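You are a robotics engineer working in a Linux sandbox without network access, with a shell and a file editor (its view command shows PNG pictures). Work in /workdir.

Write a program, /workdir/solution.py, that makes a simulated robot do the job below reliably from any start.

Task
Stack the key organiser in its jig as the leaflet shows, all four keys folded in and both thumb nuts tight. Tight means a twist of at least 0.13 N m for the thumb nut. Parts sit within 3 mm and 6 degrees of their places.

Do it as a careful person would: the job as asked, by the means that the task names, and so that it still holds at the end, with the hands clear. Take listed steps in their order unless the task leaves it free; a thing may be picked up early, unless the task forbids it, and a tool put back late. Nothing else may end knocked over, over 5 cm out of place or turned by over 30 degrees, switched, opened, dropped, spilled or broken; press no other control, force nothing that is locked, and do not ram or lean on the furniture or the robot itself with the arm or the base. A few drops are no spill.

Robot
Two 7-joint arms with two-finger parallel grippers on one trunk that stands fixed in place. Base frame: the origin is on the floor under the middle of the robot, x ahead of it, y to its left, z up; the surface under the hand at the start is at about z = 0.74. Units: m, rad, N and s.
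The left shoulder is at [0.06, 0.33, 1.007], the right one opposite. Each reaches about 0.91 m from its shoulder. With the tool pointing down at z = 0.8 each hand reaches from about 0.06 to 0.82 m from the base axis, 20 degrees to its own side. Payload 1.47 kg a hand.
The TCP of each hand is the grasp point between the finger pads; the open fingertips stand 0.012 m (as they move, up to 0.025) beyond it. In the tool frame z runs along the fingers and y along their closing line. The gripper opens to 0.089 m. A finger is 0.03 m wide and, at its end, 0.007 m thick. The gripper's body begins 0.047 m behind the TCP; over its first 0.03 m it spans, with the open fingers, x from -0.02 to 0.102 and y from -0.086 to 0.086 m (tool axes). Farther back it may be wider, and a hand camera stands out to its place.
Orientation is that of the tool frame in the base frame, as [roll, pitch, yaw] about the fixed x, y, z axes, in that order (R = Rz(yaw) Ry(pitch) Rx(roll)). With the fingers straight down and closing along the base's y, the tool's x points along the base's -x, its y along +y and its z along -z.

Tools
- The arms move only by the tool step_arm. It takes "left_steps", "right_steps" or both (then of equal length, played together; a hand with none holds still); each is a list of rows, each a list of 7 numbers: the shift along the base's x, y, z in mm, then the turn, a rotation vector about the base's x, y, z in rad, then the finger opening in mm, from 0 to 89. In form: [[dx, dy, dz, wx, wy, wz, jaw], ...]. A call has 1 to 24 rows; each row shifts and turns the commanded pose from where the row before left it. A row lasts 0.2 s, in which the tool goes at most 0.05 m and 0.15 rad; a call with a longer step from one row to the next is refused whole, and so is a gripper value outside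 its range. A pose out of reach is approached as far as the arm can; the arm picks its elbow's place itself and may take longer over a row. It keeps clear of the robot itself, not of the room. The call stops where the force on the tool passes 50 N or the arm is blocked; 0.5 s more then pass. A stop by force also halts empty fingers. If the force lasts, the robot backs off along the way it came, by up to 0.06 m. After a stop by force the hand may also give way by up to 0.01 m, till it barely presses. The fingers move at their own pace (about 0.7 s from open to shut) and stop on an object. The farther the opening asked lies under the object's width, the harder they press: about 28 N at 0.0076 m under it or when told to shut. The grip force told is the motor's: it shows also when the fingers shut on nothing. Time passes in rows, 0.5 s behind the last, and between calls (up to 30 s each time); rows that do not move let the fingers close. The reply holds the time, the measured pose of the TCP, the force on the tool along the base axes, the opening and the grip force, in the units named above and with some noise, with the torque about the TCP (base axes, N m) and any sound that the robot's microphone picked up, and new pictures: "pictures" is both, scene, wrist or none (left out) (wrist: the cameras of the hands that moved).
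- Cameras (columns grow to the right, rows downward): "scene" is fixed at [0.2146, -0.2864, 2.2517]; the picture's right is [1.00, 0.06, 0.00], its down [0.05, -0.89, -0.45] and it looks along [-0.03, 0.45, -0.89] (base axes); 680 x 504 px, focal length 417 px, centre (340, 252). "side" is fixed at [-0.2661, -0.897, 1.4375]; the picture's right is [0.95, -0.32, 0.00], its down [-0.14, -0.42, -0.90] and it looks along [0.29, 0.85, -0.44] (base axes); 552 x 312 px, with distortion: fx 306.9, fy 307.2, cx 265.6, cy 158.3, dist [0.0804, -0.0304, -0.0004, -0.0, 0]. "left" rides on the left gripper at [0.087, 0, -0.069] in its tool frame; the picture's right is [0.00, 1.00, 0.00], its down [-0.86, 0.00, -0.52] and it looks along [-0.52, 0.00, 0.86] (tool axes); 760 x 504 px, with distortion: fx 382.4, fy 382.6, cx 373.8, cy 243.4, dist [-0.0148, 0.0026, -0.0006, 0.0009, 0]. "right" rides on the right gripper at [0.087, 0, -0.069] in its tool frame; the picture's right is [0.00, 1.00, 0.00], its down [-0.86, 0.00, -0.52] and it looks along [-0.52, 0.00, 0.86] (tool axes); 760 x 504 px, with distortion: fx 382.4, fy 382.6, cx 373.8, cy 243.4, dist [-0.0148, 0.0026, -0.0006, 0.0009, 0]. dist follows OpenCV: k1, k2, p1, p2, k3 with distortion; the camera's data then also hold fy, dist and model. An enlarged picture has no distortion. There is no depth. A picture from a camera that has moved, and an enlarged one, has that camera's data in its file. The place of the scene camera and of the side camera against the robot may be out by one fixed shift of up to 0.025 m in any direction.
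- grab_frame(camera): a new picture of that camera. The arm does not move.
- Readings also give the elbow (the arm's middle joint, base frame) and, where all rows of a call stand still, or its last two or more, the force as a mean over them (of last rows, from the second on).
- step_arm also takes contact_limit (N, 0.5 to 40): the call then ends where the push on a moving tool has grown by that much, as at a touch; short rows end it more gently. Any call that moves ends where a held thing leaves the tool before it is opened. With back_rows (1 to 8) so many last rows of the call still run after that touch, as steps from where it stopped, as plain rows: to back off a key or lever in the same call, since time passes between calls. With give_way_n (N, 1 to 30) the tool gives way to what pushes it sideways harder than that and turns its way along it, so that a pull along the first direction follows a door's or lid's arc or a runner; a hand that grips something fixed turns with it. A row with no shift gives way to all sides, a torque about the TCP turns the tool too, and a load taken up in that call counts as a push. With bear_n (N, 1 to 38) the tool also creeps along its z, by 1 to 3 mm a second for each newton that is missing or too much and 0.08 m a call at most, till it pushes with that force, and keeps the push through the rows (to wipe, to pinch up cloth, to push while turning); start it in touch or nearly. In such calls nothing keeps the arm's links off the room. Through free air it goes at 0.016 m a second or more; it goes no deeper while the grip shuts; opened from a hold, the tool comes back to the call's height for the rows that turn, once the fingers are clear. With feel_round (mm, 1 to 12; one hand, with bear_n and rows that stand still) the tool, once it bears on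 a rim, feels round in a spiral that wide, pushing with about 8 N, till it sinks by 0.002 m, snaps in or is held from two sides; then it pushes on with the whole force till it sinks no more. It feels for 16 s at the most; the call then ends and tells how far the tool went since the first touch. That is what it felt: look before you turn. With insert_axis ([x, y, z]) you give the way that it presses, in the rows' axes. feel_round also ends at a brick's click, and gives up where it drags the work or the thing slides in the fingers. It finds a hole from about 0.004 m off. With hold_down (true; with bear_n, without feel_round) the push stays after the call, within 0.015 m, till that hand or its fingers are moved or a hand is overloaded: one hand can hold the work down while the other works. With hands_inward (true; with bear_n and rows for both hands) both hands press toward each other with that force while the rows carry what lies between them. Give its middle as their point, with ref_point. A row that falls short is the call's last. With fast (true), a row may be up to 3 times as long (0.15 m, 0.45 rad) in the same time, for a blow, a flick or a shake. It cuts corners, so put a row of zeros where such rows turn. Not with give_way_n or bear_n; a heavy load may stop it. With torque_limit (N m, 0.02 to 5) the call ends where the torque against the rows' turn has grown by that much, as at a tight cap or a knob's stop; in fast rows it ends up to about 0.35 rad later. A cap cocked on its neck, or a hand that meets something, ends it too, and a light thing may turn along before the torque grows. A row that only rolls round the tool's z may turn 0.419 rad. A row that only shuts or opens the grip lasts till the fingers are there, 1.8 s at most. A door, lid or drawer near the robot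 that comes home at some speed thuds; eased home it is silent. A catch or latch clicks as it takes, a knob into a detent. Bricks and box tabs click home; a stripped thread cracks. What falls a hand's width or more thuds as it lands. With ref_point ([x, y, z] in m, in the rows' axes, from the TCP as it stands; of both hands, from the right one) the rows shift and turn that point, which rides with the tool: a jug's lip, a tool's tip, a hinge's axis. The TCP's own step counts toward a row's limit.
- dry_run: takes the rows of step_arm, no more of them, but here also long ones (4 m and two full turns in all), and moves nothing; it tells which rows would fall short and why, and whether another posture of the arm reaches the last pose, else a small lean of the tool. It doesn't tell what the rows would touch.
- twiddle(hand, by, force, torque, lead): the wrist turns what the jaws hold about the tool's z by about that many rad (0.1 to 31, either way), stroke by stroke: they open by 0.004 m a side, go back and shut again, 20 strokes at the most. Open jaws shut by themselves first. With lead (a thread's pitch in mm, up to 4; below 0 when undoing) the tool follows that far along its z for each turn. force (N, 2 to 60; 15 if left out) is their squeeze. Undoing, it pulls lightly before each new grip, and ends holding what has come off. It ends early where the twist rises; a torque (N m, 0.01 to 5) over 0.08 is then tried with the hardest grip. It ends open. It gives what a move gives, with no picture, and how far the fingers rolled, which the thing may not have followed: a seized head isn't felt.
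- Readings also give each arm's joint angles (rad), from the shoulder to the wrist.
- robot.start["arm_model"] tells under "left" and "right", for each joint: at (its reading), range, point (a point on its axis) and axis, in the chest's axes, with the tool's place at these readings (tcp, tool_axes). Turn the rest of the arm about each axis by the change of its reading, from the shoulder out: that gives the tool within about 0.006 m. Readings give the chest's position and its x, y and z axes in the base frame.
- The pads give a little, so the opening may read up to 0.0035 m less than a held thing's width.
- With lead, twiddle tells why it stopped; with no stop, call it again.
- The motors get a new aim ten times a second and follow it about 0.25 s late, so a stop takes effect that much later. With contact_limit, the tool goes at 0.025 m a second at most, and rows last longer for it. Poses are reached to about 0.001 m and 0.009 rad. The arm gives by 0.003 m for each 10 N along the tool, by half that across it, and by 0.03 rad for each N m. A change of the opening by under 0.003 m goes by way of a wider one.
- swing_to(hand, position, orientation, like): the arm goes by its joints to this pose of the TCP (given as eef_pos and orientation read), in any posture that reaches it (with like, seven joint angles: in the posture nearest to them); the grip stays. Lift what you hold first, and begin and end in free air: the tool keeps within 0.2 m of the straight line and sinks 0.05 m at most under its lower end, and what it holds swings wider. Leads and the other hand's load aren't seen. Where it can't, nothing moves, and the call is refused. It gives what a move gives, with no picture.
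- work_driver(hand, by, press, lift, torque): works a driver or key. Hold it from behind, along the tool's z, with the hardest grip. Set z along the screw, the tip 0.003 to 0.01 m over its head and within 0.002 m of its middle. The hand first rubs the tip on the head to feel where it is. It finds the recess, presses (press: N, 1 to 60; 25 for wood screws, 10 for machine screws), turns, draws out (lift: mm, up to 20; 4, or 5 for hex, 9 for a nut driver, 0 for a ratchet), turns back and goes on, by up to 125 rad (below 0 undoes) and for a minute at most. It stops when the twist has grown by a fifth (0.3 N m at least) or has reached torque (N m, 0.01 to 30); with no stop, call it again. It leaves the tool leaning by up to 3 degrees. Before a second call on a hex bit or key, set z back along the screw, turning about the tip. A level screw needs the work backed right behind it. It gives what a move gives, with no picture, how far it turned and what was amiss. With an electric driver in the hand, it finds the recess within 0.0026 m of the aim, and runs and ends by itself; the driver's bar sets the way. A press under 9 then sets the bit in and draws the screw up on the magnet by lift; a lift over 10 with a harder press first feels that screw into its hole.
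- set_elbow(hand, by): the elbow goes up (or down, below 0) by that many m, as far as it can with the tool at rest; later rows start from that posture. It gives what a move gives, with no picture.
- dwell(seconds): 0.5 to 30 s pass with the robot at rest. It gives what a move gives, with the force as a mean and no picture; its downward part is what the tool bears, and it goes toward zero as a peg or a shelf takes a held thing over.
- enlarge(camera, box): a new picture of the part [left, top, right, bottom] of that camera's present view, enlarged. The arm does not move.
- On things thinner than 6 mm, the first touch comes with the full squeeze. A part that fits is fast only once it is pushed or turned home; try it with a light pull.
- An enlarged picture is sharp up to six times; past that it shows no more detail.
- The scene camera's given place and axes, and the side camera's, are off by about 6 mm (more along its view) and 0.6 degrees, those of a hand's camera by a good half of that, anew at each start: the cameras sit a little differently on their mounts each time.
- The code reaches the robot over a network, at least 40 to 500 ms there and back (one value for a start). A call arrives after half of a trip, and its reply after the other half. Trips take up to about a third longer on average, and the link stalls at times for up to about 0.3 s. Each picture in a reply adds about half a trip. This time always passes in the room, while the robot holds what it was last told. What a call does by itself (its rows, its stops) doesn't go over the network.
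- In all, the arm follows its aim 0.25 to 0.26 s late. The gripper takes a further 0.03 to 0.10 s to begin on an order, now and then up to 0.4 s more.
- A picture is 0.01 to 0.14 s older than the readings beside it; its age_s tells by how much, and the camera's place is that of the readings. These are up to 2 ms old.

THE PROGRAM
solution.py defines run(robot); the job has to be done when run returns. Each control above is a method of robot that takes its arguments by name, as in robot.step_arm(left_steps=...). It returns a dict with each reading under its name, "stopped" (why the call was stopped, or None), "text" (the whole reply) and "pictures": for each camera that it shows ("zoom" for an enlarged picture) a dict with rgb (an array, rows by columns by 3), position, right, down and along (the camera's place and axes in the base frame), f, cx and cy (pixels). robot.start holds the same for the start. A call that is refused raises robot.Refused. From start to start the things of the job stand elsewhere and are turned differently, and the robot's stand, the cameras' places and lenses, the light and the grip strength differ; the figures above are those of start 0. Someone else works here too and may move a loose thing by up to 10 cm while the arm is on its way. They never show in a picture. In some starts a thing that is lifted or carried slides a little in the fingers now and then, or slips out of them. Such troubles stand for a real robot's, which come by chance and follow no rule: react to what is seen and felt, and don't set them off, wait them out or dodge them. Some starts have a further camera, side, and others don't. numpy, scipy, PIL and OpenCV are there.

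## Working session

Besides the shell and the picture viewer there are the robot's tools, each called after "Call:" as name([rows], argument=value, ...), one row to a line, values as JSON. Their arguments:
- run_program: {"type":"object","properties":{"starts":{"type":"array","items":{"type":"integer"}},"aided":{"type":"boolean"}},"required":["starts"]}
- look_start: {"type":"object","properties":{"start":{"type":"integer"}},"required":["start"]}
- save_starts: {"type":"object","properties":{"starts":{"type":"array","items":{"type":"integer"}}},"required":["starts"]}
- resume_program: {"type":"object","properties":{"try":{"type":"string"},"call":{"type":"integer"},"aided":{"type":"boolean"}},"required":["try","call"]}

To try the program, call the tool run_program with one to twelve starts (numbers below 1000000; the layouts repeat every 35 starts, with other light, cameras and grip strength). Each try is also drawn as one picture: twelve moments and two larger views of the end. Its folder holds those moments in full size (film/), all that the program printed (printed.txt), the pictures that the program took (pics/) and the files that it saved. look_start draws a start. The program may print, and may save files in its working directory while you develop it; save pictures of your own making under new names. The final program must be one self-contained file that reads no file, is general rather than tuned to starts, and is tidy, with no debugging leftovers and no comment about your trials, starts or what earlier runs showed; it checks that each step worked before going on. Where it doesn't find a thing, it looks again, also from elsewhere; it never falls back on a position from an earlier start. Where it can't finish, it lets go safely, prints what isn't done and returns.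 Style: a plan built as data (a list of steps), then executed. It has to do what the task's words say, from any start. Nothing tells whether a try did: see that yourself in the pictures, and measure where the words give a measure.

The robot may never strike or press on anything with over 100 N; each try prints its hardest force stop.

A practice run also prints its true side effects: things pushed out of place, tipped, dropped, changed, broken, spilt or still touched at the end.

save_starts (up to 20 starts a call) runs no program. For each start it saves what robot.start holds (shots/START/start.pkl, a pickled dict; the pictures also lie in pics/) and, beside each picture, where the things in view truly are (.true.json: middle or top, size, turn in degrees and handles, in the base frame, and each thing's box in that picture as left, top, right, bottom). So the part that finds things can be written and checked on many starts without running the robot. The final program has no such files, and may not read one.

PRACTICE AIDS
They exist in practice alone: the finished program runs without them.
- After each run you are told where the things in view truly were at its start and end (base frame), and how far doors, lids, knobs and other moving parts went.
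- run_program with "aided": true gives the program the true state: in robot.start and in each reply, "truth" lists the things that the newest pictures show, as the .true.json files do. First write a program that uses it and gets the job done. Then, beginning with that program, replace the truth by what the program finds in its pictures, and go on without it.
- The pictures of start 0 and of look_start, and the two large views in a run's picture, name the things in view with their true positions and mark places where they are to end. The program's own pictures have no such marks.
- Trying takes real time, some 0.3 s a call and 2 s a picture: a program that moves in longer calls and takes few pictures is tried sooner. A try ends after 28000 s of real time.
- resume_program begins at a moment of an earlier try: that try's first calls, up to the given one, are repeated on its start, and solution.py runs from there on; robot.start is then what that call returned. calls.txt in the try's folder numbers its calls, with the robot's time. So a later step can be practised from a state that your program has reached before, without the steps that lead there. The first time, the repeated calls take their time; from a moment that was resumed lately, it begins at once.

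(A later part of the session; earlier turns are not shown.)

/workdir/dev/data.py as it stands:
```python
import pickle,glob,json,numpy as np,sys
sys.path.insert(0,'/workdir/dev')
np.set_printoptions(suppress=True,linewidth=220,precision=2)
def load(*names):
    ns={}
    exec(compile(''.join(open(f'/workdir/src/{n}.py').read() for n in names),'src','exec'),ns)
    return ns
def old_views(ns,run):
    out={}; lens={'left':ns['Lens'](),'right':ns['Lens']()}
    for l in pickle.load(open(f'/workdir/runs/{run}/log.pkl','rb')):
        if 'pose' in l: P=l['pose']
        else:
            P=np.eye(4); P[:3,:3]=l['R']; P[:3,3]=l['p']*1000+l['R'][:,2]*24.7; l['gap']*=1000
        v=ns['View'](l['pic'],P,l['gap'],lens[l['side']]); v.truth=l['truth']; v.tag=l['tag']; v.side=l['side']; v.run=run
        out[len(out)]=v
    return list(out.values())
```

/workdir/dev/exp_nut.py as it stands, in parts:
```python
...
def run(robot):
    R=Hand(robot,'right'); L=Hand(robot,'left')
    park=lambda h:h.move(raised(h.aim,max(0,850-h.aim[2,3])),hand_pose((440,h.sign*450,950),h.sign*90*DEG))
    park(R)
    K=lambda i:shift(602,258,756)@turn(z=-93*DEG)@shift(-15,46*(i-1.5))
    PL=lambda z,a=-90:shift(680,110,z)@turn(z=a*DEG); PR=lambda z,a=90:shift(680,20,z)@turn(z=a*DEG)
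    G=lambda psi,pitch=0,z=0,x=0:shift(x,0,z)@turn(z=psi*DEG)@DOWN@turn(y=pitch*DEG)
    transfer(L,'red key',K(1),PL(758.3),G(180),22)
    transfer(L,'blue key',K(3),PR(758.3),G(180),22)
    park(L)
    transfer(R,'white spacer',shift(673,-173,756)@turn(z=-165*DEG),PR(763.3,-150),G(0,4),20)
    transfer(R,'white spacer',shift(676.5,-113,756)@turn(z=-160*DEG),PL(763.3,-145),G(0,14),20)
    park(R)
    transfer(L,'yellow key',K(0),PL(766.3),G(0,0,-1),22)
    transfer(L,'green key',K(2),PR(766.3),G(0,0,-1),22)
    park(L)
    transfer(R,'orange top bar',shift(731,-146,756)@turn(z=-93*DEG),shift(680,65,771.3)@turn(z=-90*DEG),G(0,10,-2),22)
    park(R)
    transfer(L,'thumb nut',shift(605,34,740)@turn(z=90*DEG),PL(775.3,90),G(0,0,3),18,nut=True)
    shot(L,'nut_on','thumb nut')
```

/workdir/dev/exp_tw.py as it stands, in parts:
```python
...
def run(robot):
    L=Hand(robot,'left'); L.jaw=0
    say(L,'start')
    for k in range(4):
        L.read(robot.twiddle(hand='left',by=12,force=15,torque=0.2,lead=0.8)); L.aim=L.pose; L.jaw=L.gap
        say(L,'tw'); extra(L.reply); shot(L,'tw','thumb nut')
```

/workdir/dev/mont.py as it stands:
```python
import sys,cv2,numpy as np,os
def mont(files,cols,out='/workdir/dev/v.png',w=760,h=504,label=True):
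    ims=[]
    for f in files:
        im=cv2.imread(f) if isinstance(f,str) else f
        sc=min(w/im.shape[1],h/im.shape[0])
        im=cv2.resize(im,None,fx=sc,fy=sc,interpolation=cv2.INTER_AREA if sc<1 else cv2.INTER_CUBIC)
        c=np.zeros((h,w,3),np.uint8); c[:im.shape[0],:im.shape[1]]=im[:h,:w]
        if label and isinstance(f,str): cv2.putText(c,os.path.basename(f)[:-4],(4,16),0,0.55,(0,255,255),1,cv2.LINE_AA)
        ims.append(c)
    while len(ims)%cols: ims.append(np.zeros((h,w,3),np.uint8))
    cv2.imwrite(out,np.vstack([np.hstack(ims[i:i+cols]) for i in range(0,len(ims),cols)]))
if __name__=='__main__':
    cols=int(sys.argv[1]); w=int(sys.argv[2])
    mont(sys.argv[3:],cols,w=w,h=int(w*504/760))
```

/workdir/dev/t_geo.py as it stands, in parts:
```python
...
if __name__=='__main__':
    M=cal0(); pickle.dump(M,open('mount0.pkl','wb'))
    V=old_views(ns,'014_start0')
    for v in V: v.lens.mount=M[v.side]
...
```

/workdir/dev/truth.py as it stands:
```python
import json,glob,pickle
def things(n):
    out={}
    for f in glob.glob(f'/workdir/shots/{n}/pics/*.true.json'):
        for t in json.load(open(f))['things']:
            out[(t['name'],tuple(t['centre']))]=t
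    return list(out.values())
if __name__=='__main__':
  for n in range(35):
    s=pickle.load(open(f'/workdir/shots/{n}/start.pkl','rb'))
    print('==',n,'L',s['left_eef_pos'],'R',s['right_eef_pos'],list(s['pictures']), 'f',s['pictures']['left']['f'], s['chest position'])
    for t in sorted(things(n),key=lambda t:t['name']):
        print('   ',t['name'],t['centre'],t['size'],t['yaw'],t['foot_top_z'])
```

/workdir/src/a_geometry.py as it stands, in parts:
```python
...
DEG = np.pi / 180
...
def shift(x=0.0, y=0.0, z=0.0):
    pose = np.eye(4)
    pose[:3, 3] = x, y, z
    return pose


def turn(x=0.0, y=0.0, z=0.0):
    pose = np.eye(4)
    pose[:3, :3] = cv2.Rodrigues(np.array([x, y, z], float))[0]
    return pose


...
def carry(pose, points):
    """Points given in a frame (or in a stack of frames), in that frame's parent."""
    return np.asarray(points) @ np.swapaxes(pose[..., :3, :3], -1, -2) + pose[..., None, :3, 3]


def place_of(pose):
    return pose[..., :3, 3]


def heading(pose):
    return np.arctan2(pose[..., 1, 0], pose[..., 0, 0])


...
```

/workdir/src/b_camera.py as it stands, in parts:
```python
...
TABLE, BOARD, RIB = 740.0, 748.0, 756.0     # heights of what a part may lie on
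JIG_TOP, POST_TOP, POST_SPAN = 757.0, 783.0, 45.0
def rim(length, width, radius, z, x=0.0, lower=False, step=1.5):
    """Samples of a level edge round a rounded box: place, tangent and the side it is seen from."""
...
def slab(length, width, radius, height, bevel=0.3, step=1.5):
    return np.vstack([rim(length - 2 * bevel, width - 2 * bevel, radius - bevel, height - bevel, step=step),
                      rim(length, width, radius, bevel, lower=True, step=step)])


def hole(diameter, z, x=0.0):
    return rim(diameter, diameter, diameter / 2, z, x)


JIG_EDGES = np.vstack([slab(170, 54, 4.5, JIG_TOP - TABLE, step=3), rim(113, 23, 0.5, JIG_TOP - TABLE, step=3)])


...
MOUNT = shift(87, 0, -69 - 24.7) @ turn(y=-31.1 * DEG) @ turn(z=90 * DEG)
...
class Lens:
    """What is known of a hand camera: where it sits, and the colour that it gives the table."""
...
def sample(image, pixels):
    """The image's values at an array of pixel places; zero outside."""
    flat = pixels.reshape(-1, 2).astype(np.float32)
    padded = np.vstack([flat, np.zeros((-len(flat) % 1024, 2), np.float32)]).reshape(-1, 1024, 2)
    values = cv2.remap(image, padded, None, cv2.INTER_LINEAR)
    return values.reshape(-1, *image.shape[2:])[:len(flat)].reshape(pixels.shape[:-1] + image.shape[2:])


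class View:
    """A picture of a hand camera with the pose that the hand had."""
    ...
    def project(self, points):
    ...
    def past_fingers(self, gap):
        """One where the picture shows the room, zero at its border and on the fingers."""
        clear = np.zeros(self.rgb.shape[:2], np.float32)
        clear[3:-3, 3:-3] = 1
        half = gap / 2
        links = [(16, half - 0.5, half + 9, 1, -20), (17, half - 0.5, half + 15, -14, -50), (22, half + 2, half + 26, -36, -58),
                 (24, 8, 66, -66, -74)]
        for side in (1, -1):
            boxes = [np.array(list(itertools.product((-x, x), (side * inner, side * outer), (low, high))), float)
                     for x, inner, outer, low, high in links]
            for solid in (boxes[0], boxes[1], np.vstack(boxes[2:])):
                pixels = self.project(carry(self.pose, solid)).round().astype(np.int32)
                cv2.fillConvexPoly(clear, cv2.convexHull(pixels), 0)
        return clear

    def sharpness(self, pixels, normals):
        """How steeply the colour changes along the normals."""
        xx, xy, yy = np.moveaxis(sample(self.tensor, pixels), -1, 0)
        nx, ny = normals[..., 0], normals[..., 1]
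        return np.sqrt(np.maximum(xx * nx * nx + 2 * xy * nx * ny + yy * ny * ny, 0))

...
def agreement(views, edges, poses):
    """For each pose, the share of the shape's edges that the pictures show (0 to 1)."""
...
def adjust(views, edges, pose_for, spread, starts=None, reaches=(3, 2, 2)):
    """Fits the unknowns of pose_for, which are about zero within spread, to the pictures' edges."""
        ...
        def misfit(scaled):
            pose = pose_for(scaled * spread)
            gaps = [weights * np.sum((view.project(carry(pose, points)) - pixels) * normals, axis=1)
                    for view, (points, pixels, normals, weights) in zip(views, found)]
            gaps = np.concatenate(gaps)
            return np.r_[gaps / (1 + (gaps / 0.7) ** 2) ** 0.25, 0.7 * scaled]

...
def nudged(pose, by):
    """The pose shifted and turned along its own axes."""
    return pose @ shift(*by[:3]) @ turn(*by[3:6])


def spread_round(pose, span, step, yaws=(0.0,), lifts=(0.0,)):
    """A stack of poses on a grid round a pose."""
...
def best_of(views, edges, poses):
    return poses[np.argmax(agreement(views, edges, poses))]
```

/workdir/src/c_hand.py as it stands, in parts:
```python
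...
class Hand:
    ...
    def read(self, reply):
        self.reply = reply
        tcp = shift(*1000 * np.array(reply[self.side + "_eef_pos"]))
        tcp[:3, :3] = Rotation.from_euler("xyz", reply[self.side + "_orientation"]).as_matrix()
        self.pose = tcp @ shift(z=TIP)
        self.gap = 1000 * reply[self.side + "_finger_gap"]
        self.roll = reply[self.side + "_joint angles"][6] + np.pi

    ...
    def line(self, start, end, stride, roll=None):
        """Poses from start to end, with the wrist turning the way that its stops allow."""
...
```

View /workdir/dev/v.png

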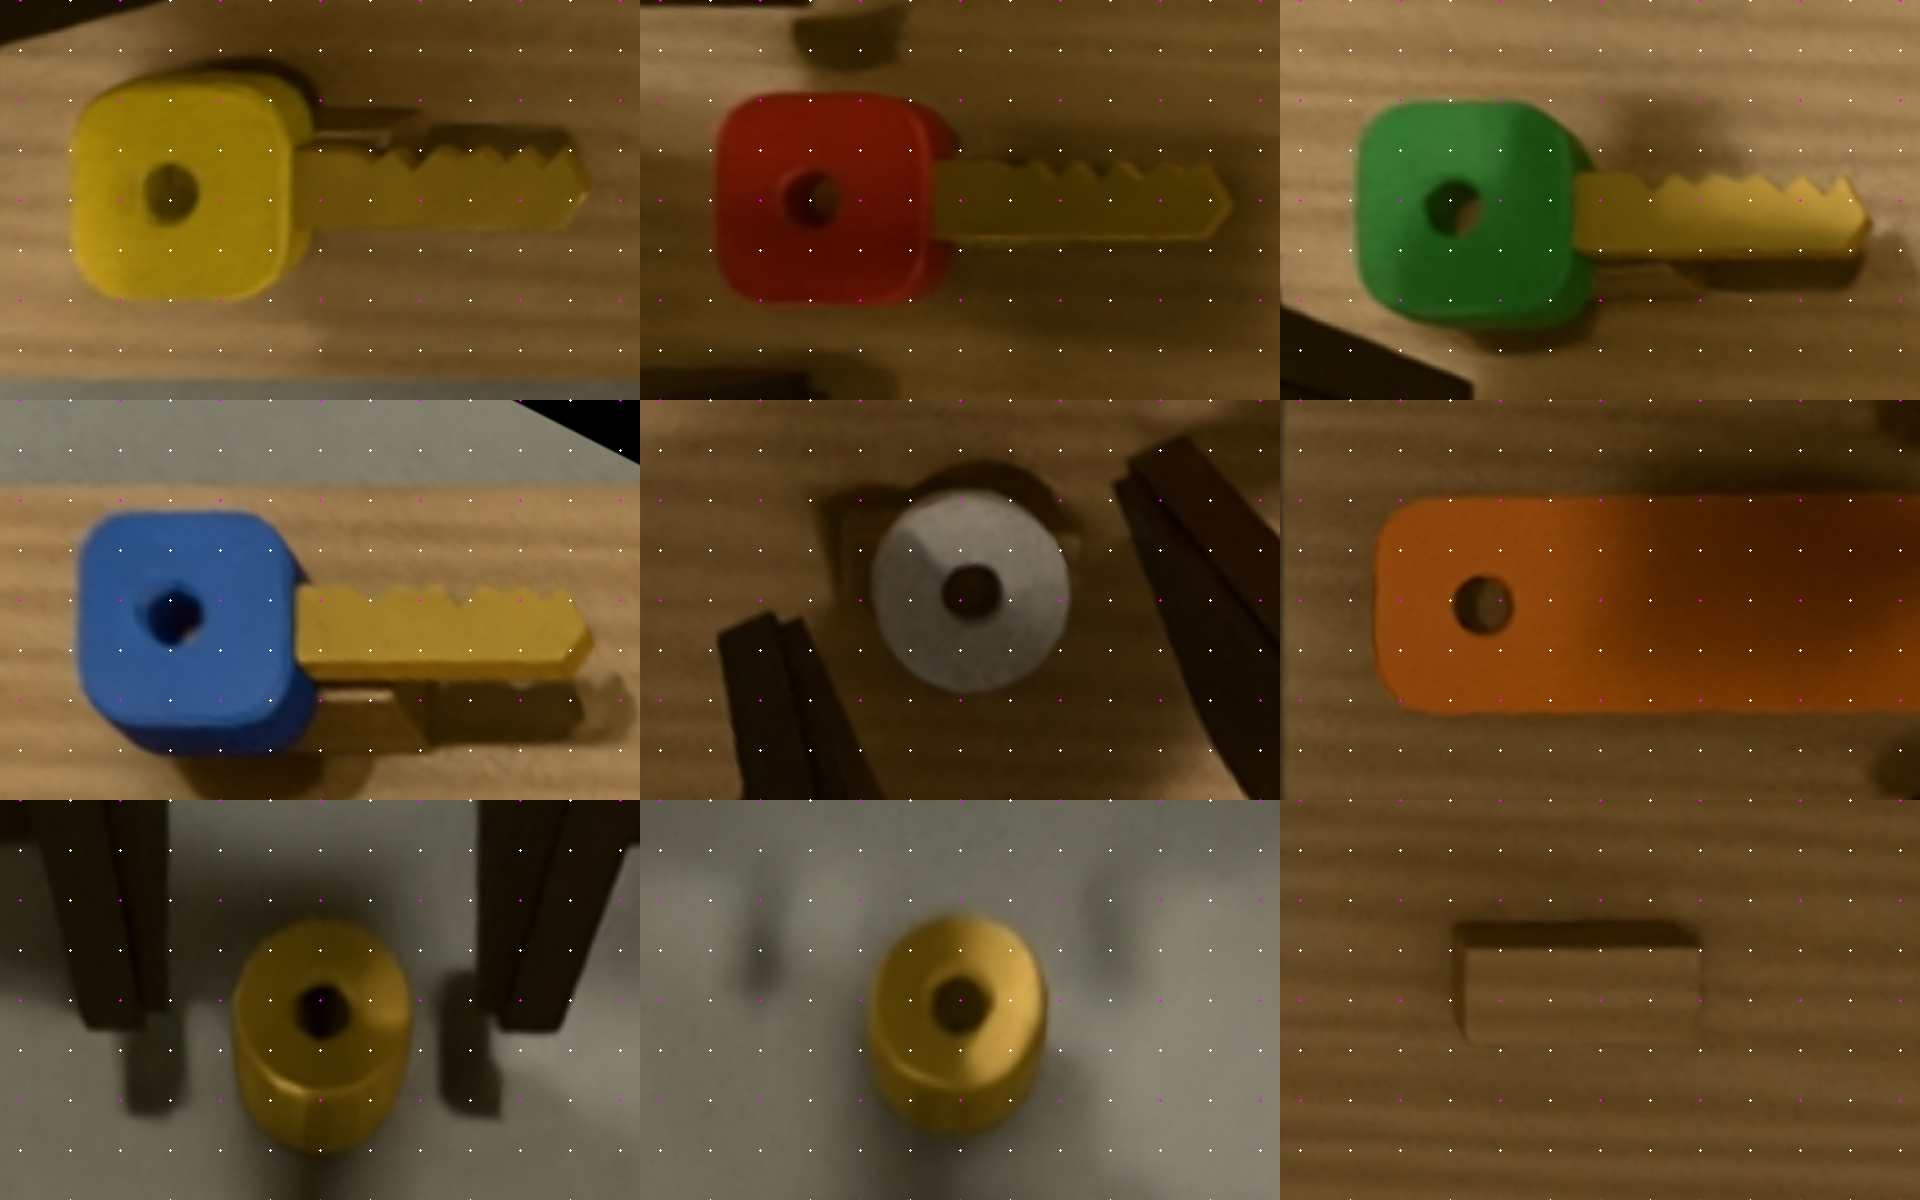

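```bash
cd /workdir; python3 - <<'E'
s=open('src/b_camera.py').read()
s=s.replace('''        half = gap / 2
''','''        half, drawn_back = gap / 2, shift(z=-12.5 * (gap / 89) ** 3.5)
''').replace("self.project(carry(self.pose, solid))","self.project(carry(self.pose @ drawn_back, solid))")
s=s.replace('''    def sharpness(self''','''    def colours(self, points):
        """Hue (degrees), saturation and brightness (the table's is one) at points, and which are in sight."""
        pixels = self.project(points)
        grey = np.full(3, 150.0) if self.lens.grey is None else self.lens.grey
        rgb = (sample(self.rgb, pixels) / grey).astype(np.float32)
        hsv = cv2.cvtColor(rgb.reshape(1, -1, 3), cv2.COLOR_RGB2HSV).reshape(rgb.shape)
        return hsv, sample(self.clear, pixels) > 0.5

    def sharpness(self''')
open('src/b_camera.py','w').write(s)
E
cat > src/d_find.py <<'E'
# ---------------------------------------------------------------- finding things

def ramp(value, zero, one):
    return np.clip((value - zero) / (one - zero), 0, 1)


def woodiness(hsv):
    hue, saturation, bright = np.moveaxis(hsv, -1, 0)
    return ramp(abs(hue - 32), 20, 13) * ramp(saturation, 0.17, 0.27) * ramp(bright, 0.15, 0.25)


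def level_grid(frame, xs, ys, z):
    """Points of a level grid in a frame; rows run along its x."""
    x, y = np.meshgrid(xs, ys, indexing="ij")
    return carry(frame, np.dstack([x, y, np.full(x.shape, z - frame[2, 3])]))


def box_filter(image, length, width, angle):
    """The mean of an image over a turned box round each pixel."""
    size = int(np.hypot(length, width) / 2) + 1
    x, y = np.mgrid[-size:size + 1, -size:size + 1]
    along, across = x * np.cos(angle) + y * np.sin(angle), y * np.cos(angle) - x * np.sin(angle)
    kernel = ramp(abs(along), length / 2 + 0.5, length / 2 - 0.5) * ramp(abs(across), width / 2 + 0.5, width / 2 - 0.5)
    return cv2.filter2D(image.astype(np.float32), -1, kernel / kernel.sum(), borderType=cv2.BORDER_CONSTANT)


def spot_jig(view):
    """The jig's pose, if the picture shows its wooden frame round the dark bottom bar."""
    cell = 3.0
    grid = level_grid(np.eye(4), np.arange(100, 1000, cell), np.arange(-900, 900, cell), JIG_TOP)
    hsv, seen = view.colours(grid)
    wood = woodiness(hsv) * seen
    dark = (1 - wood) * ramp(hsv[..., 1] * hsv[..., 2], 0.35, 0.2) * seen
    peaks = []
    for angle in np.arange(0, 180, 5) * DEG:
        inner, outer = (box_filter(wood, length / cell, width / cell, angle) for length, width in ((122, 32), (164, 48)))
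        frame = (outer * 164 * 48 - inner * 122 * 32) / (164 * 48 - 122 * 32)
        score = np.minimum(frame, box_filter(dark, 106 / cell, 17 / cell, angle))
        at = np.unravel_index(score.argmax(), score.shape)
        peaks.append((score[at], angle, at))
    score, angle, at = max(peaks)
    if score < 0.65:
        return None
    rough = shift(*grid[at][:2], TABLE) @ turn(z=angle)
    pose = best_of([view], JIG_EDGES[::3], spread_round(rough, 5, 1.0, np.arange(-4, 5) * DEG))
    pose = adjust([view], JIG_EDGES, lambda by: nudged(pose, by), [3, 3, 5, 0.01, 0.01, 0.03])
    if agreement([view], JIG_EDGES, pose) < 0.4:
        return None
    angle = heading(pose)
    if np.cos(angle - np.arctan2(pose[1, 3], pose[0, 3]) - 90 * DEG) < 0:
        angle += np.pi
    return shift(pose[0, 3], pose[1, 3], TABLE) @ turn(z=angle)


def calibrate(views, jig, jig_spread):
    """Fits a hand camera's mount, and the jig's pose, to pictures of the jig. Returns the latter."""
    lens = views[0].lens
    starts = []
    for view in views:
        rough = best_of([view], JIG_EDGES[::3], spread_round(jig, 12, 1.0, np.array([-1.0, 0.0, 1.0]) * DEG))
        starts.append(adjust([view], JIG_EDGES, lambda by: nudged(rough, by), [3, 3, 4, 0.01, 0.01, 0.03], reaches=(5, 3)))

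    def pose_for(by):
        lens.mount = nudged(MOUNT, by)
        return jig @ shift(by[6], by[7]) @ turn(z=by[8])

    spread = [4, 4, 4, 0.008, 0.008, 0.008, jig_spread, jig_spread, jig_spread / 200]
    return adjust(views, JIG_EDGES, pose_for, spread, starts)


def table_grey(view, jig):
    """The colour of the bare table round the jig in a picture."""
    pixels = view.project(level_grid(jig, np.arange(-150, 150, 4.0), np.arange(-60, 150, 4.0), TABLE))
    rgb = sample(view.rgb, pixels)[sample(view.clear, pixels) > 0.5]
    rgb = rgb[(rgb.min(axis=1) > 40) & (rgb.max(axis=1) < 1.4 * rgb.min(axis=1))]
    return np.median(rgb, axis=0)


E
cd dev; cat > t_jig.py <<'E'
from data import *
import time
ns=load('a_geometry','b_camera','d_find'); globals().update({k:v for k,v in ns.items() if not k.startswith('__')})
import truth as T
from scipy.spatial.transform import Rotation as Rot
def start_views(n):
    s=pickle.load(open(f'/workdir/shots/{n}/start.pkl','rb')); out=[]
    for side in('left','right'):
        P=np.eye(4); P[:3,:3]=Rot.from_euler('xyz',s[side+'_orientation']).as_matrix(); P[:3,3]=np.array(s[side+'_eef_pos'])*1000+P[:3,2]*24.7
        out.append(View(s['pictures'][side],P,s[side+'_finger_gap']*1000,Lens()))
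    return out
f=lambda J:None if J is None else (round(J[0,3]),round(J[1,3]),round(heading(J)/DEG))
if __name__=='__main__':
  t=time.time()
  for n in range(35):
    print(n,[t['centre'] for t in T.things(n) if t['name']=='bottom bar'],[f(spot_jig(v)) for v in start_views(n)])
  print(time.time()-t)
  for n in (36,37,38,39,40,41,42,43,44,45,46,66):
    V=old_views(ns,f'010_start{n}'); print(n,[f(spot_jig(v)) for v in V])
E
python3 t_jig.py
```

```text
0 [[0.68, 0.065, 0.768]] [None, None]
1 [[0.68, -0.035, 0.768]] [None, None]
2 [[0.68, 0.115, 0.768]] [(680, 117, 90), None]
3 [[0.68, 0.115, 0.768]] [(682, 112, 90), None]
4 [[0.68, 0.065, 0.768]] [None, None]
5 [[0.68, -0.035, 0.768]] [None, None]
6 [] [None, None]
7 [[0.68, -0.035, 0.768]] [None, (678, -38, 90)]
8 [[0.73, 0.015, 0.768]] [None, None]
9 [[0.68, 0.065, 0.768]] [None, None]
10 [[0.68, 0.015, 0.768]] [None, None]
11 [[0.68, -0.035, 0.768]] [None, None]
12 [[0.73, 0.115, 0.768]] [(733, 126, 89), None]
13 [[0.68, 0.065, 0.768]] [None, None]
14 [[0.68, -0.035, 0.768]] [None, None]
15 [[0.68, 0.165, 0.768]] [(677, 168, 90), None]
16 [[0.73, 0.115, 0.768]] [(726, 164, 90), None]
17 [[0.68, 0.115, 0.768]] [(679, 116, 90), (677, 112, 90)]
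18 [[0.68, 0.015, 0.768]] [(679, 19, 90), (679, 14, 90)]
19 [[0.68, -0.035, 0.768]] [None, None]
20 [] [None, None]
21 [[0.68, 0.065, 0.768]] [None, None]
22 [] [None, None]
23 [[0.68, -0.035, 0.768]] [None, None]
24 [[0.68, -0.035, 0.768]] [None, (681, -38, 90)]
25 [[0.68, 0.015, 0.768]] [(680, 26, 89), None]
26 [] [None, None]
27 [] [None, None]
28 [[0.68, 0.065, 0.768]] [(680, 62, 90), None]
29 [[0.68, -0.035, 0.768]] [None, None]
30 [[0.68, 0.065, 0.768]] [(679, 63, 90), (679, 65, 90)]
31 [] [None, None]
32 [] [None, None]
33 [[0.68, 0.065, 0.768]] [(676, 66, 90), None]
34 [[0.68, 0.165, 0.768]] [None, None]
71.20903754234314
36 [(681, -30, 90), (683, -34, 90), (683, -31, 90), (683, -34, 90), (685, -31, 90)]
37 [(675, 112, 90), (675, 114, 90), (676, 112, 90), (677, 116, 90), (675, 112, 90)]
38 [(674, 112, 90), (678, 107, 89), (676, 112, 90), (678, 109, 89), (675, 112, 90)]
39 [(683, 64, 90), (685, 62, 89), (683, 64, 90), (685, 64, 89), (682, 64, 90)]
40 [(677, -36, 90), None, (678, -37, 90), (679, -37, 90), (678, -37, 90)]
41 [(728, 114, 90), (732, 119, 90), (727, 114, 90), (730, 118, 90), (724, 114, 90)]
42 [(681, -36, 90), (676, -42, 90), (681, -36, 90), (677, -42, 90), (681, -36, 90)]
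43 [(729, 18, 91), (725, 18, 90)]
44 [(674, 65, 90), (684, 59, 90), (674, 65, 90), (684, 60, 90), (675, 65, 90)]
45 [(680, 16, 90), (680, 16, 90), (681, 15, 90), (680, 16, 90), (681, 15, 90)]
46 [(677, -33, 90), None, (676, -34, 90), (677, -38, 90), (675, -34, 90)]
66 [(501, 458, 135), None, (501, 459, 136), None, (504, 460, 136)]
```

```bash
cd /workdir; python3 - <<'E'
s=open('src/b_camera.py').read()
s=s.replace('''JIG_EDGES = np.vstack([slab(170, 54, 4.5, JIG_TOP - TABLE, step=3), rim(113, 23, 0.5, JIG_TOP - TABLE, step=3)])
''','''def blade():
    sides = rim(30, 8, 0.1, 3.6, x=24)
    return sides[(abs(sides[:, 1, 0]) > 0.99) & (sides[:, 0, 0] > 12)]


def spots(radius, z, xs=(0.0,)):
    angles = np.arange(16) * np.pi / 8
    return np.vstack([np.c_[x + radius * np.cos(angles), radius * np.sin(angles), np.full(16, z)] for x in xs])


@dataclass(eq=False)
class Kind:
    """A kind of part. Its frame lies on its underside, in its hole (the bar's: between its holes)."""
    name: str
    width: float
    height: float
    extent: tuple                           # from where to where it reaches along its x
    edges: np.ndarray
    face: np.ndarray                        # points on its coloured top
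    hue: tuple                              # middle and half range, degrees
    saturation: tuple
    symmetry: int                           # 1: has a way round; 2: two alike; 0: round


def key_kind(colour, hue, saturation):
    edges = np.vstack([slab(22, 22, 6.5, 5, bevel=0.4), hole(6.1, 5), blade()])
    return Kind(colour + " key", 22, 5, (-11, 41), edges, spots(7, 5), hue, saturation, 1)


RED_KEY = key_kind("red", (2, 14), (0.4, 1))
BLUE_KEY = key_kind("blue", (218, 25), (0.35, 1))
YELLOW_KEY = key_kind("yellow", (50, 8), (0.45, 1))
GREEN_KEY = key_kind("green", (125, 35), (0.3, 1))
SPACER = Kind("spacer", 20, 3, (-10, 10), np.vstack([slab(20, 20, 10, 3, 0.15), hole(6.1, 3)]),
              spots(6.5, 3), (0, 180), (0, 0.25), 0)
TOP_BAR = Kind("top bar", 22, 4, (-56, 56), np.vstack([slab(112, 22, 6.5, 4, 0.25, step=3), hole(6.1, 4, -45), hole(6.1, 4, 45)]),
               spots(7, 4, (-45, -22, 0, 22, 45)), (22, 9), (0.5, 1), 2)
NUT = Kind("thumb nut", 18, 10, (-9, 9), np.vstack([slab(18, 18, 9, 10, 0.3), hole(6, 10)]),
           spots(6, 10), (44, 10), (0.35, 1), 0)
JIG_EDGES = np.vstack([slab(170, 54, 4.5, JIG_TOP - TABLE, step=3), rim(113, 23, 0.5, JIG_TOP - TABLE, step=3)])
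''')
open('src/b_camera.py','w').write(s)
s=open('src/d_find.py').read()
s=s.replace('''    if agreement([view], JIG_EDGES, pose) < 0.4:
''','''    corners = carry(pose, [[x, y, JIG_TOP - TABLE] for x in (-80, 0, 80) for y in (-25, 25)])
    if agreement([view], JIG_EDGES, pose) < 0.4 or not view.colours(corners)[1].all():
''')
open('src/d_find.py','w').write(s)
E
cd dev; cat > t_col.py <<'E'
from t_jig import *
from mont import mont
KIND={'red key':RED_KEY,'blue key':BLUE_KEY,'yellow key':YELLOW_KEY,'green key':GREEN_KEY,'white spacer':SPACER,'orange top bar':TOP_BAR,'thumb nut':NUT}
def tpose(t):
    k=KIND[t['name']]; c=np.array(t['centre'])*1000
    P=shift(*c)@turn(z=t['yaw']*DEG)@shift(-15 if k.symmetry==1 else 0,0,-k.height/2)
    for z in (740,748,756,758.3,763.3,766.3,771.3):
        if abs(P[2,3]-z)<0.9: P[2,3]=z
    return P
def truths(V):
    out={}
    for v in V:
        for t in v.truth or []:
            if t['name'] in KIND: out[t['name'],tuple(t['centre'])]=t
    return list(out.values())
def calibrated(n):
    V=old_views(ns,f'010_start{n}'); J=spot_jig(V[0])
    for side,sp in(('left',20),('right',0.3)):
        W=[v for v in V if v.side==side and spot_jig(v) is not None]
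        if W: J=calibrate(W,J,sp)
        w=[v for v in V if v.side==side][0]; w.lens.grey=table_grey(w,J)
    return V,J
def plot(rows,fn):
    im=np.full((900,1500,3),255,'u1')
    col={'red key':(0,0,255),'blue key':(255,0,0),'yellow key':(0,200,230),'green key':(0,180,0),'white spacer':(150,150,150),'orange top bar':(0,120,255),'thumb nut':(200,0,200),'wood':(40,70,110),'table':(0,0,0),'blade':(200,200,0)}
    for name,h in rows:
        for hue,s,v in h:
            hue=(hue+20)%360-20; x=(hue+20)*12 if hue<80 else 1200+(hue-80)
            cv2.circle(im,(int(x),int(450-440*s)),1,col[name],-1); cv2.circle(im,(int(x),int(895-200*v)),1,col[name],-1)
    for h in range(-10,80,10): cv2.line(im,((h+20)*12,0),((h+20)*12,900),(220,220,220)); cv2.putText(im,str(h),((h+20)*12,465),0,0.5,(0,0,0))
    for s in np.arange(0,1.01,.2): cv2.putText(im,f'{s:.1f}',(0,int(450-440*s)+5),0,0.5,(0,0,0)); cv2.putText(im,f'{2*s:.1f}',(0,int(895-400*s)),0,0.5,(0,0,0))
    cv2.imwrite(fn,im)
if __name__=='__main__':
  rows=[]
  for n in (36,37,38,39,40,41,42,44,45,46,66):
    V,J=calibrated(n); print(n,place_of(J),heading(J)/DEG,[v.lens.grey for v in V[:2]])
    for t in truths(V):
        k=KIND[t['name']]
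        for v in V:
            P=tpose(t); h,s=v.colours(carry(P,k.face))
            if not s.all() or t['tilt']: continue
            P=best_of([v],k.edges,spread_round(P,3,0.5)); h,s=v.colours(carry(P,k.face)); rows.append((t['name'],h[s][::3]))
    for v in V:
        h,s=v.colours(carry(J,[[x,y,17] for x in range(-60,61,20) for y in(-20,20)])); rows.append(('wood',h[s]))
        h,s=v.colours(carry(J,[[x,y,0] for x in range(-60,61,20) for y in(140,170)])); rows.append(('table',h[s]))
  V=old_views(ns,'014_start0'); M=pickle.load(open('mount0.pkl','rb')); J=shift(680,65,740)@turn(z=90*DEG)
  V[0].lens.mount=M['left']; V[8].lens.mount=M['right']; V[0].lens.grey=table_grey(V[3],J); V[8].lens.grey=table_grey(V[15],J)
  r2=[]
  for v in V:
    for t in truths([v]):
        k=KIND[t['name']]; P=tpose(t)
        if t['name'][:3]!=v.tag[-3:]: continue
        P=best_of([v],k.edges,spread_round(P,1.5,0.3)); h,s=v.colours(carry(P,k.face)); r2.append((t['name'],h[s]))
    if v.tag.startswith(('near','far')) and 'thu' not in v.tag:
        h,s=v.colours(carry(shift(*place_of(v.pose)[:2],748),[[x,y,0] for x in (-20,20) for y in range(-15,16,5)])); r2.append(('wood',h[s]))
  plot(rows,'v0.png'); plot(r2,'v1.png'); mont(['v0.png','v1.png'],1,w=1500,h=900)
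E
python3 t_col.py
```

```text
36 [676.14 -41.89 740.  ] 90.33455045973523 [array([190.26, 180.88, 164.83], dtype=float32), array([146.77, 140.89, 129.  ], dtype=float32)]
37 [680.3  108.64 740.  ] 89.96673244369921 [array([139.  , 135.77, 123.77], dtype=float32), array([125.28, 124.53, 115.07], dtype=float32)]
38 [680.92 102.75 740.  ] 89.94643351766918 [array([145.31, 141.16, 128.03], dtype=float32), array([130.36, 127.53, 115.19], dtype=float32)]
39 [678.49  60.83 740.  ] 90.0404662527473 [array([158.18, 153.37, 136.38], dtype=float32), array([128.22, 122.62, 109.  ], dtype=float32)]
40 [676.81 -43.25 740.  ] 89.77704252763982 [array([186.69, 178.  , 158.11], dtype=float32), array([160.21, 146.5 , 127.4 ], dtype=float32)]
41 [729.15 107.17 740.  ] 89.93758715115325 [array([173.  , 173.74, 168.5 ], dtype=float32), array([153.41, 157.32, 156.16], dtype=float32)]
42 [673.98 -42.59 740.  ] 90.14386987225755 [array([200.05, 194.48, 182.06], dtype=float32), array([194.92, 192.99, 181.49], dtype=float32)]
44 [676.36  60.85 740.  ] 89.99261877706945 [array([150.38, 138.45, 124.06], dtype=float32), array([160.02, 152.14, 138.96], dtype=float32)]
45 [674.96   7.77 740.  ] 90.23009991348708 [array([139.  , 134.24, 124.42], dtype=float32), array([159.27, 155.54, 145.9 ], dtype=float32)]
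46 [674.19 -32.48 740.  ] 90.13978461684117 [array([137.72, 133.78, 123.43], dtype=float32), array([162.51, 145.56, 126.44], dtype=float32)]
66 [503.38 454.72 740.  ] 134.8915406933292 [array([123.  , 122.  , 114.64], dtype=float32), array([nan, nan, nan], dtype=float32)]
numpy/_core/fromnumeric.py:3860: RuntimeWarning: Mean of empty slice.
  return _methods._mean(a, axis=axis, dtype=dtype,
numpy/_core/_methods.py:136: RuntimeWarning: invalid value encountered in divide
  ret = um.true_divide(
Traceback (most recent call last):
  File "/workdir/dev/t_col.py", line 56, in <module>
    plot(rows,'v0.png'); plot(r2,'v1.png'); mont(['v0.png','v1.png'],1,w=1500,h=900)
    ~~~~^^^^^^^^^^^^^^^
  File "/workdir/dev/t_col.py", line 29, in plot
    cv2.circle(im,(int(x),int(450-440*s)),1,col[name],-1); cv2.circle(im,(int(x),int(895-200*v)),1,col[name],-1)
                   ~~~^^^
ValueError: cannot convert float NaN to integer
```

View /workdir/dev/v.png

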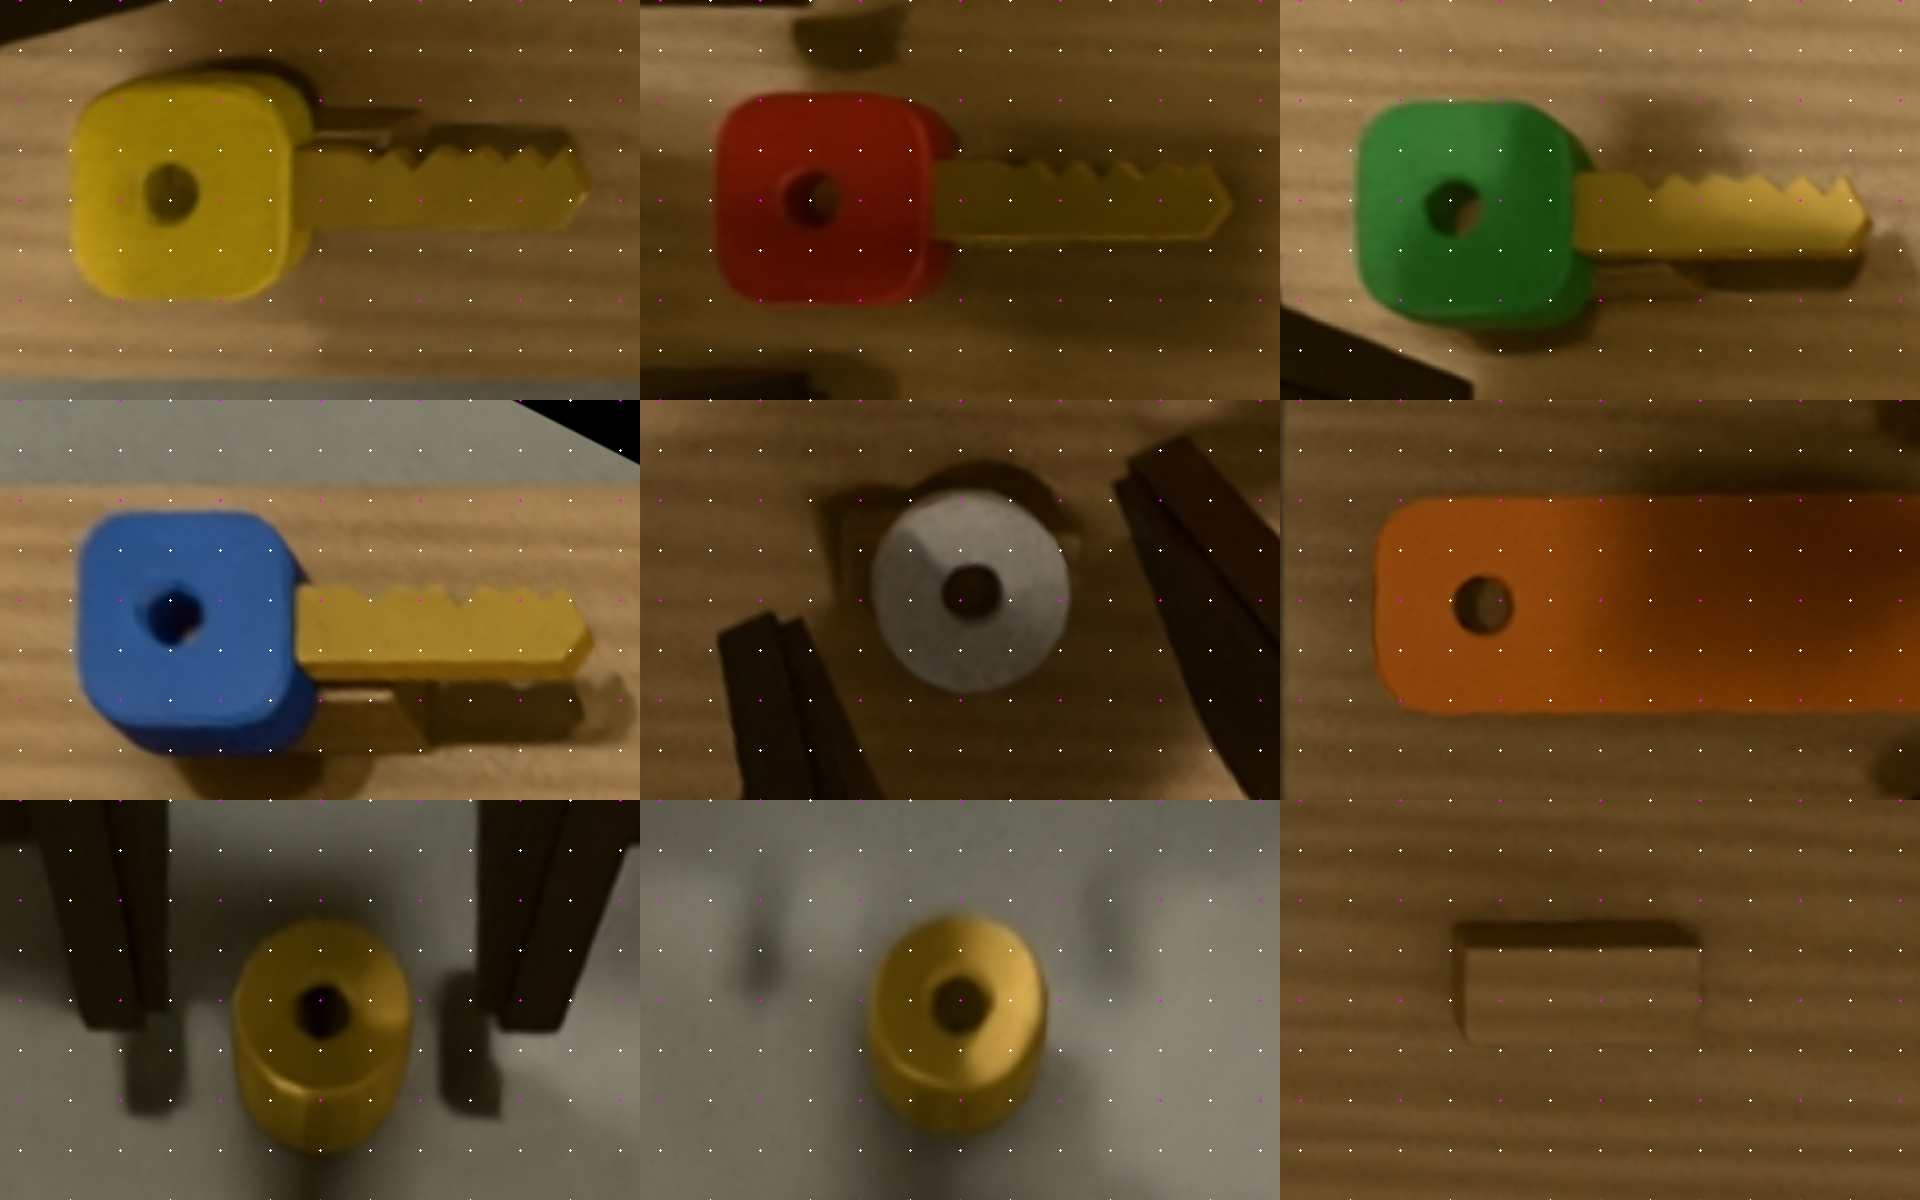

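```bash
cd /workdir/dev; sed -i 's/0.7 \* scaled\]/2 * scaled]/' ../src/b_camera.py; python3 - <<'E'
s=open('t_col.py').read()
s=s.replace("""J=spot_jig(V[0])
    for side,sp in(('left',20),('right',0.3)):""","""t=[t for v in V for t in v.truth if t['name']=='bottom bar'][0]; J=shift(t['centre'][0]*1000,t['centre'][1]*1000,740)@turn(z=(t['yaw']+180)*DEG)
    if n==66: V=[v for v in V if v.side=='left']
    for side,sp in(('left',0.01),('right',0.01)):""").replace("""        if W: J=calibrate(W,J,sp)
""","""        if not W: continue
        J=calibrate(W,J,sp)
""")
open('t_col.py','w').write(s)
E
python3 t_col.py | cut -c1-60
```

```text
36 [680. -35. 740.] 90.00004871006078 [array([190.19, 180.82
37 [680. 115. 740.] 89.99999118773063 [array([139.  , 135.74
38 [680. 115. 740.] 89.99997558362314 [array([145.18, 141.15
39 [680.  65. 740.] 89.99998301229977 [array([158.06, 153.4 
40 [680. -35. 740.] 89.99992631468554 [array([186.45, 178.  
41 [730. 115. 740.] 89.99996161962729 [array([173.  , 173.73
42 [680. -35. 740.] 89.99997049234477 [array([200.03, 194.27
44 [680.  65. 740.] 89.99995650255507 [array([150.43, 138.5 
45 [680.  15. 740.] 89.99998815455487 [array([138.91, 134.28
46 [680. -35. 740.] 89.99994811563097 [array([137.71, 133.7 
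66 [506. 456. 740.] 134.99996767399233 [array([122.82, 121.9
```

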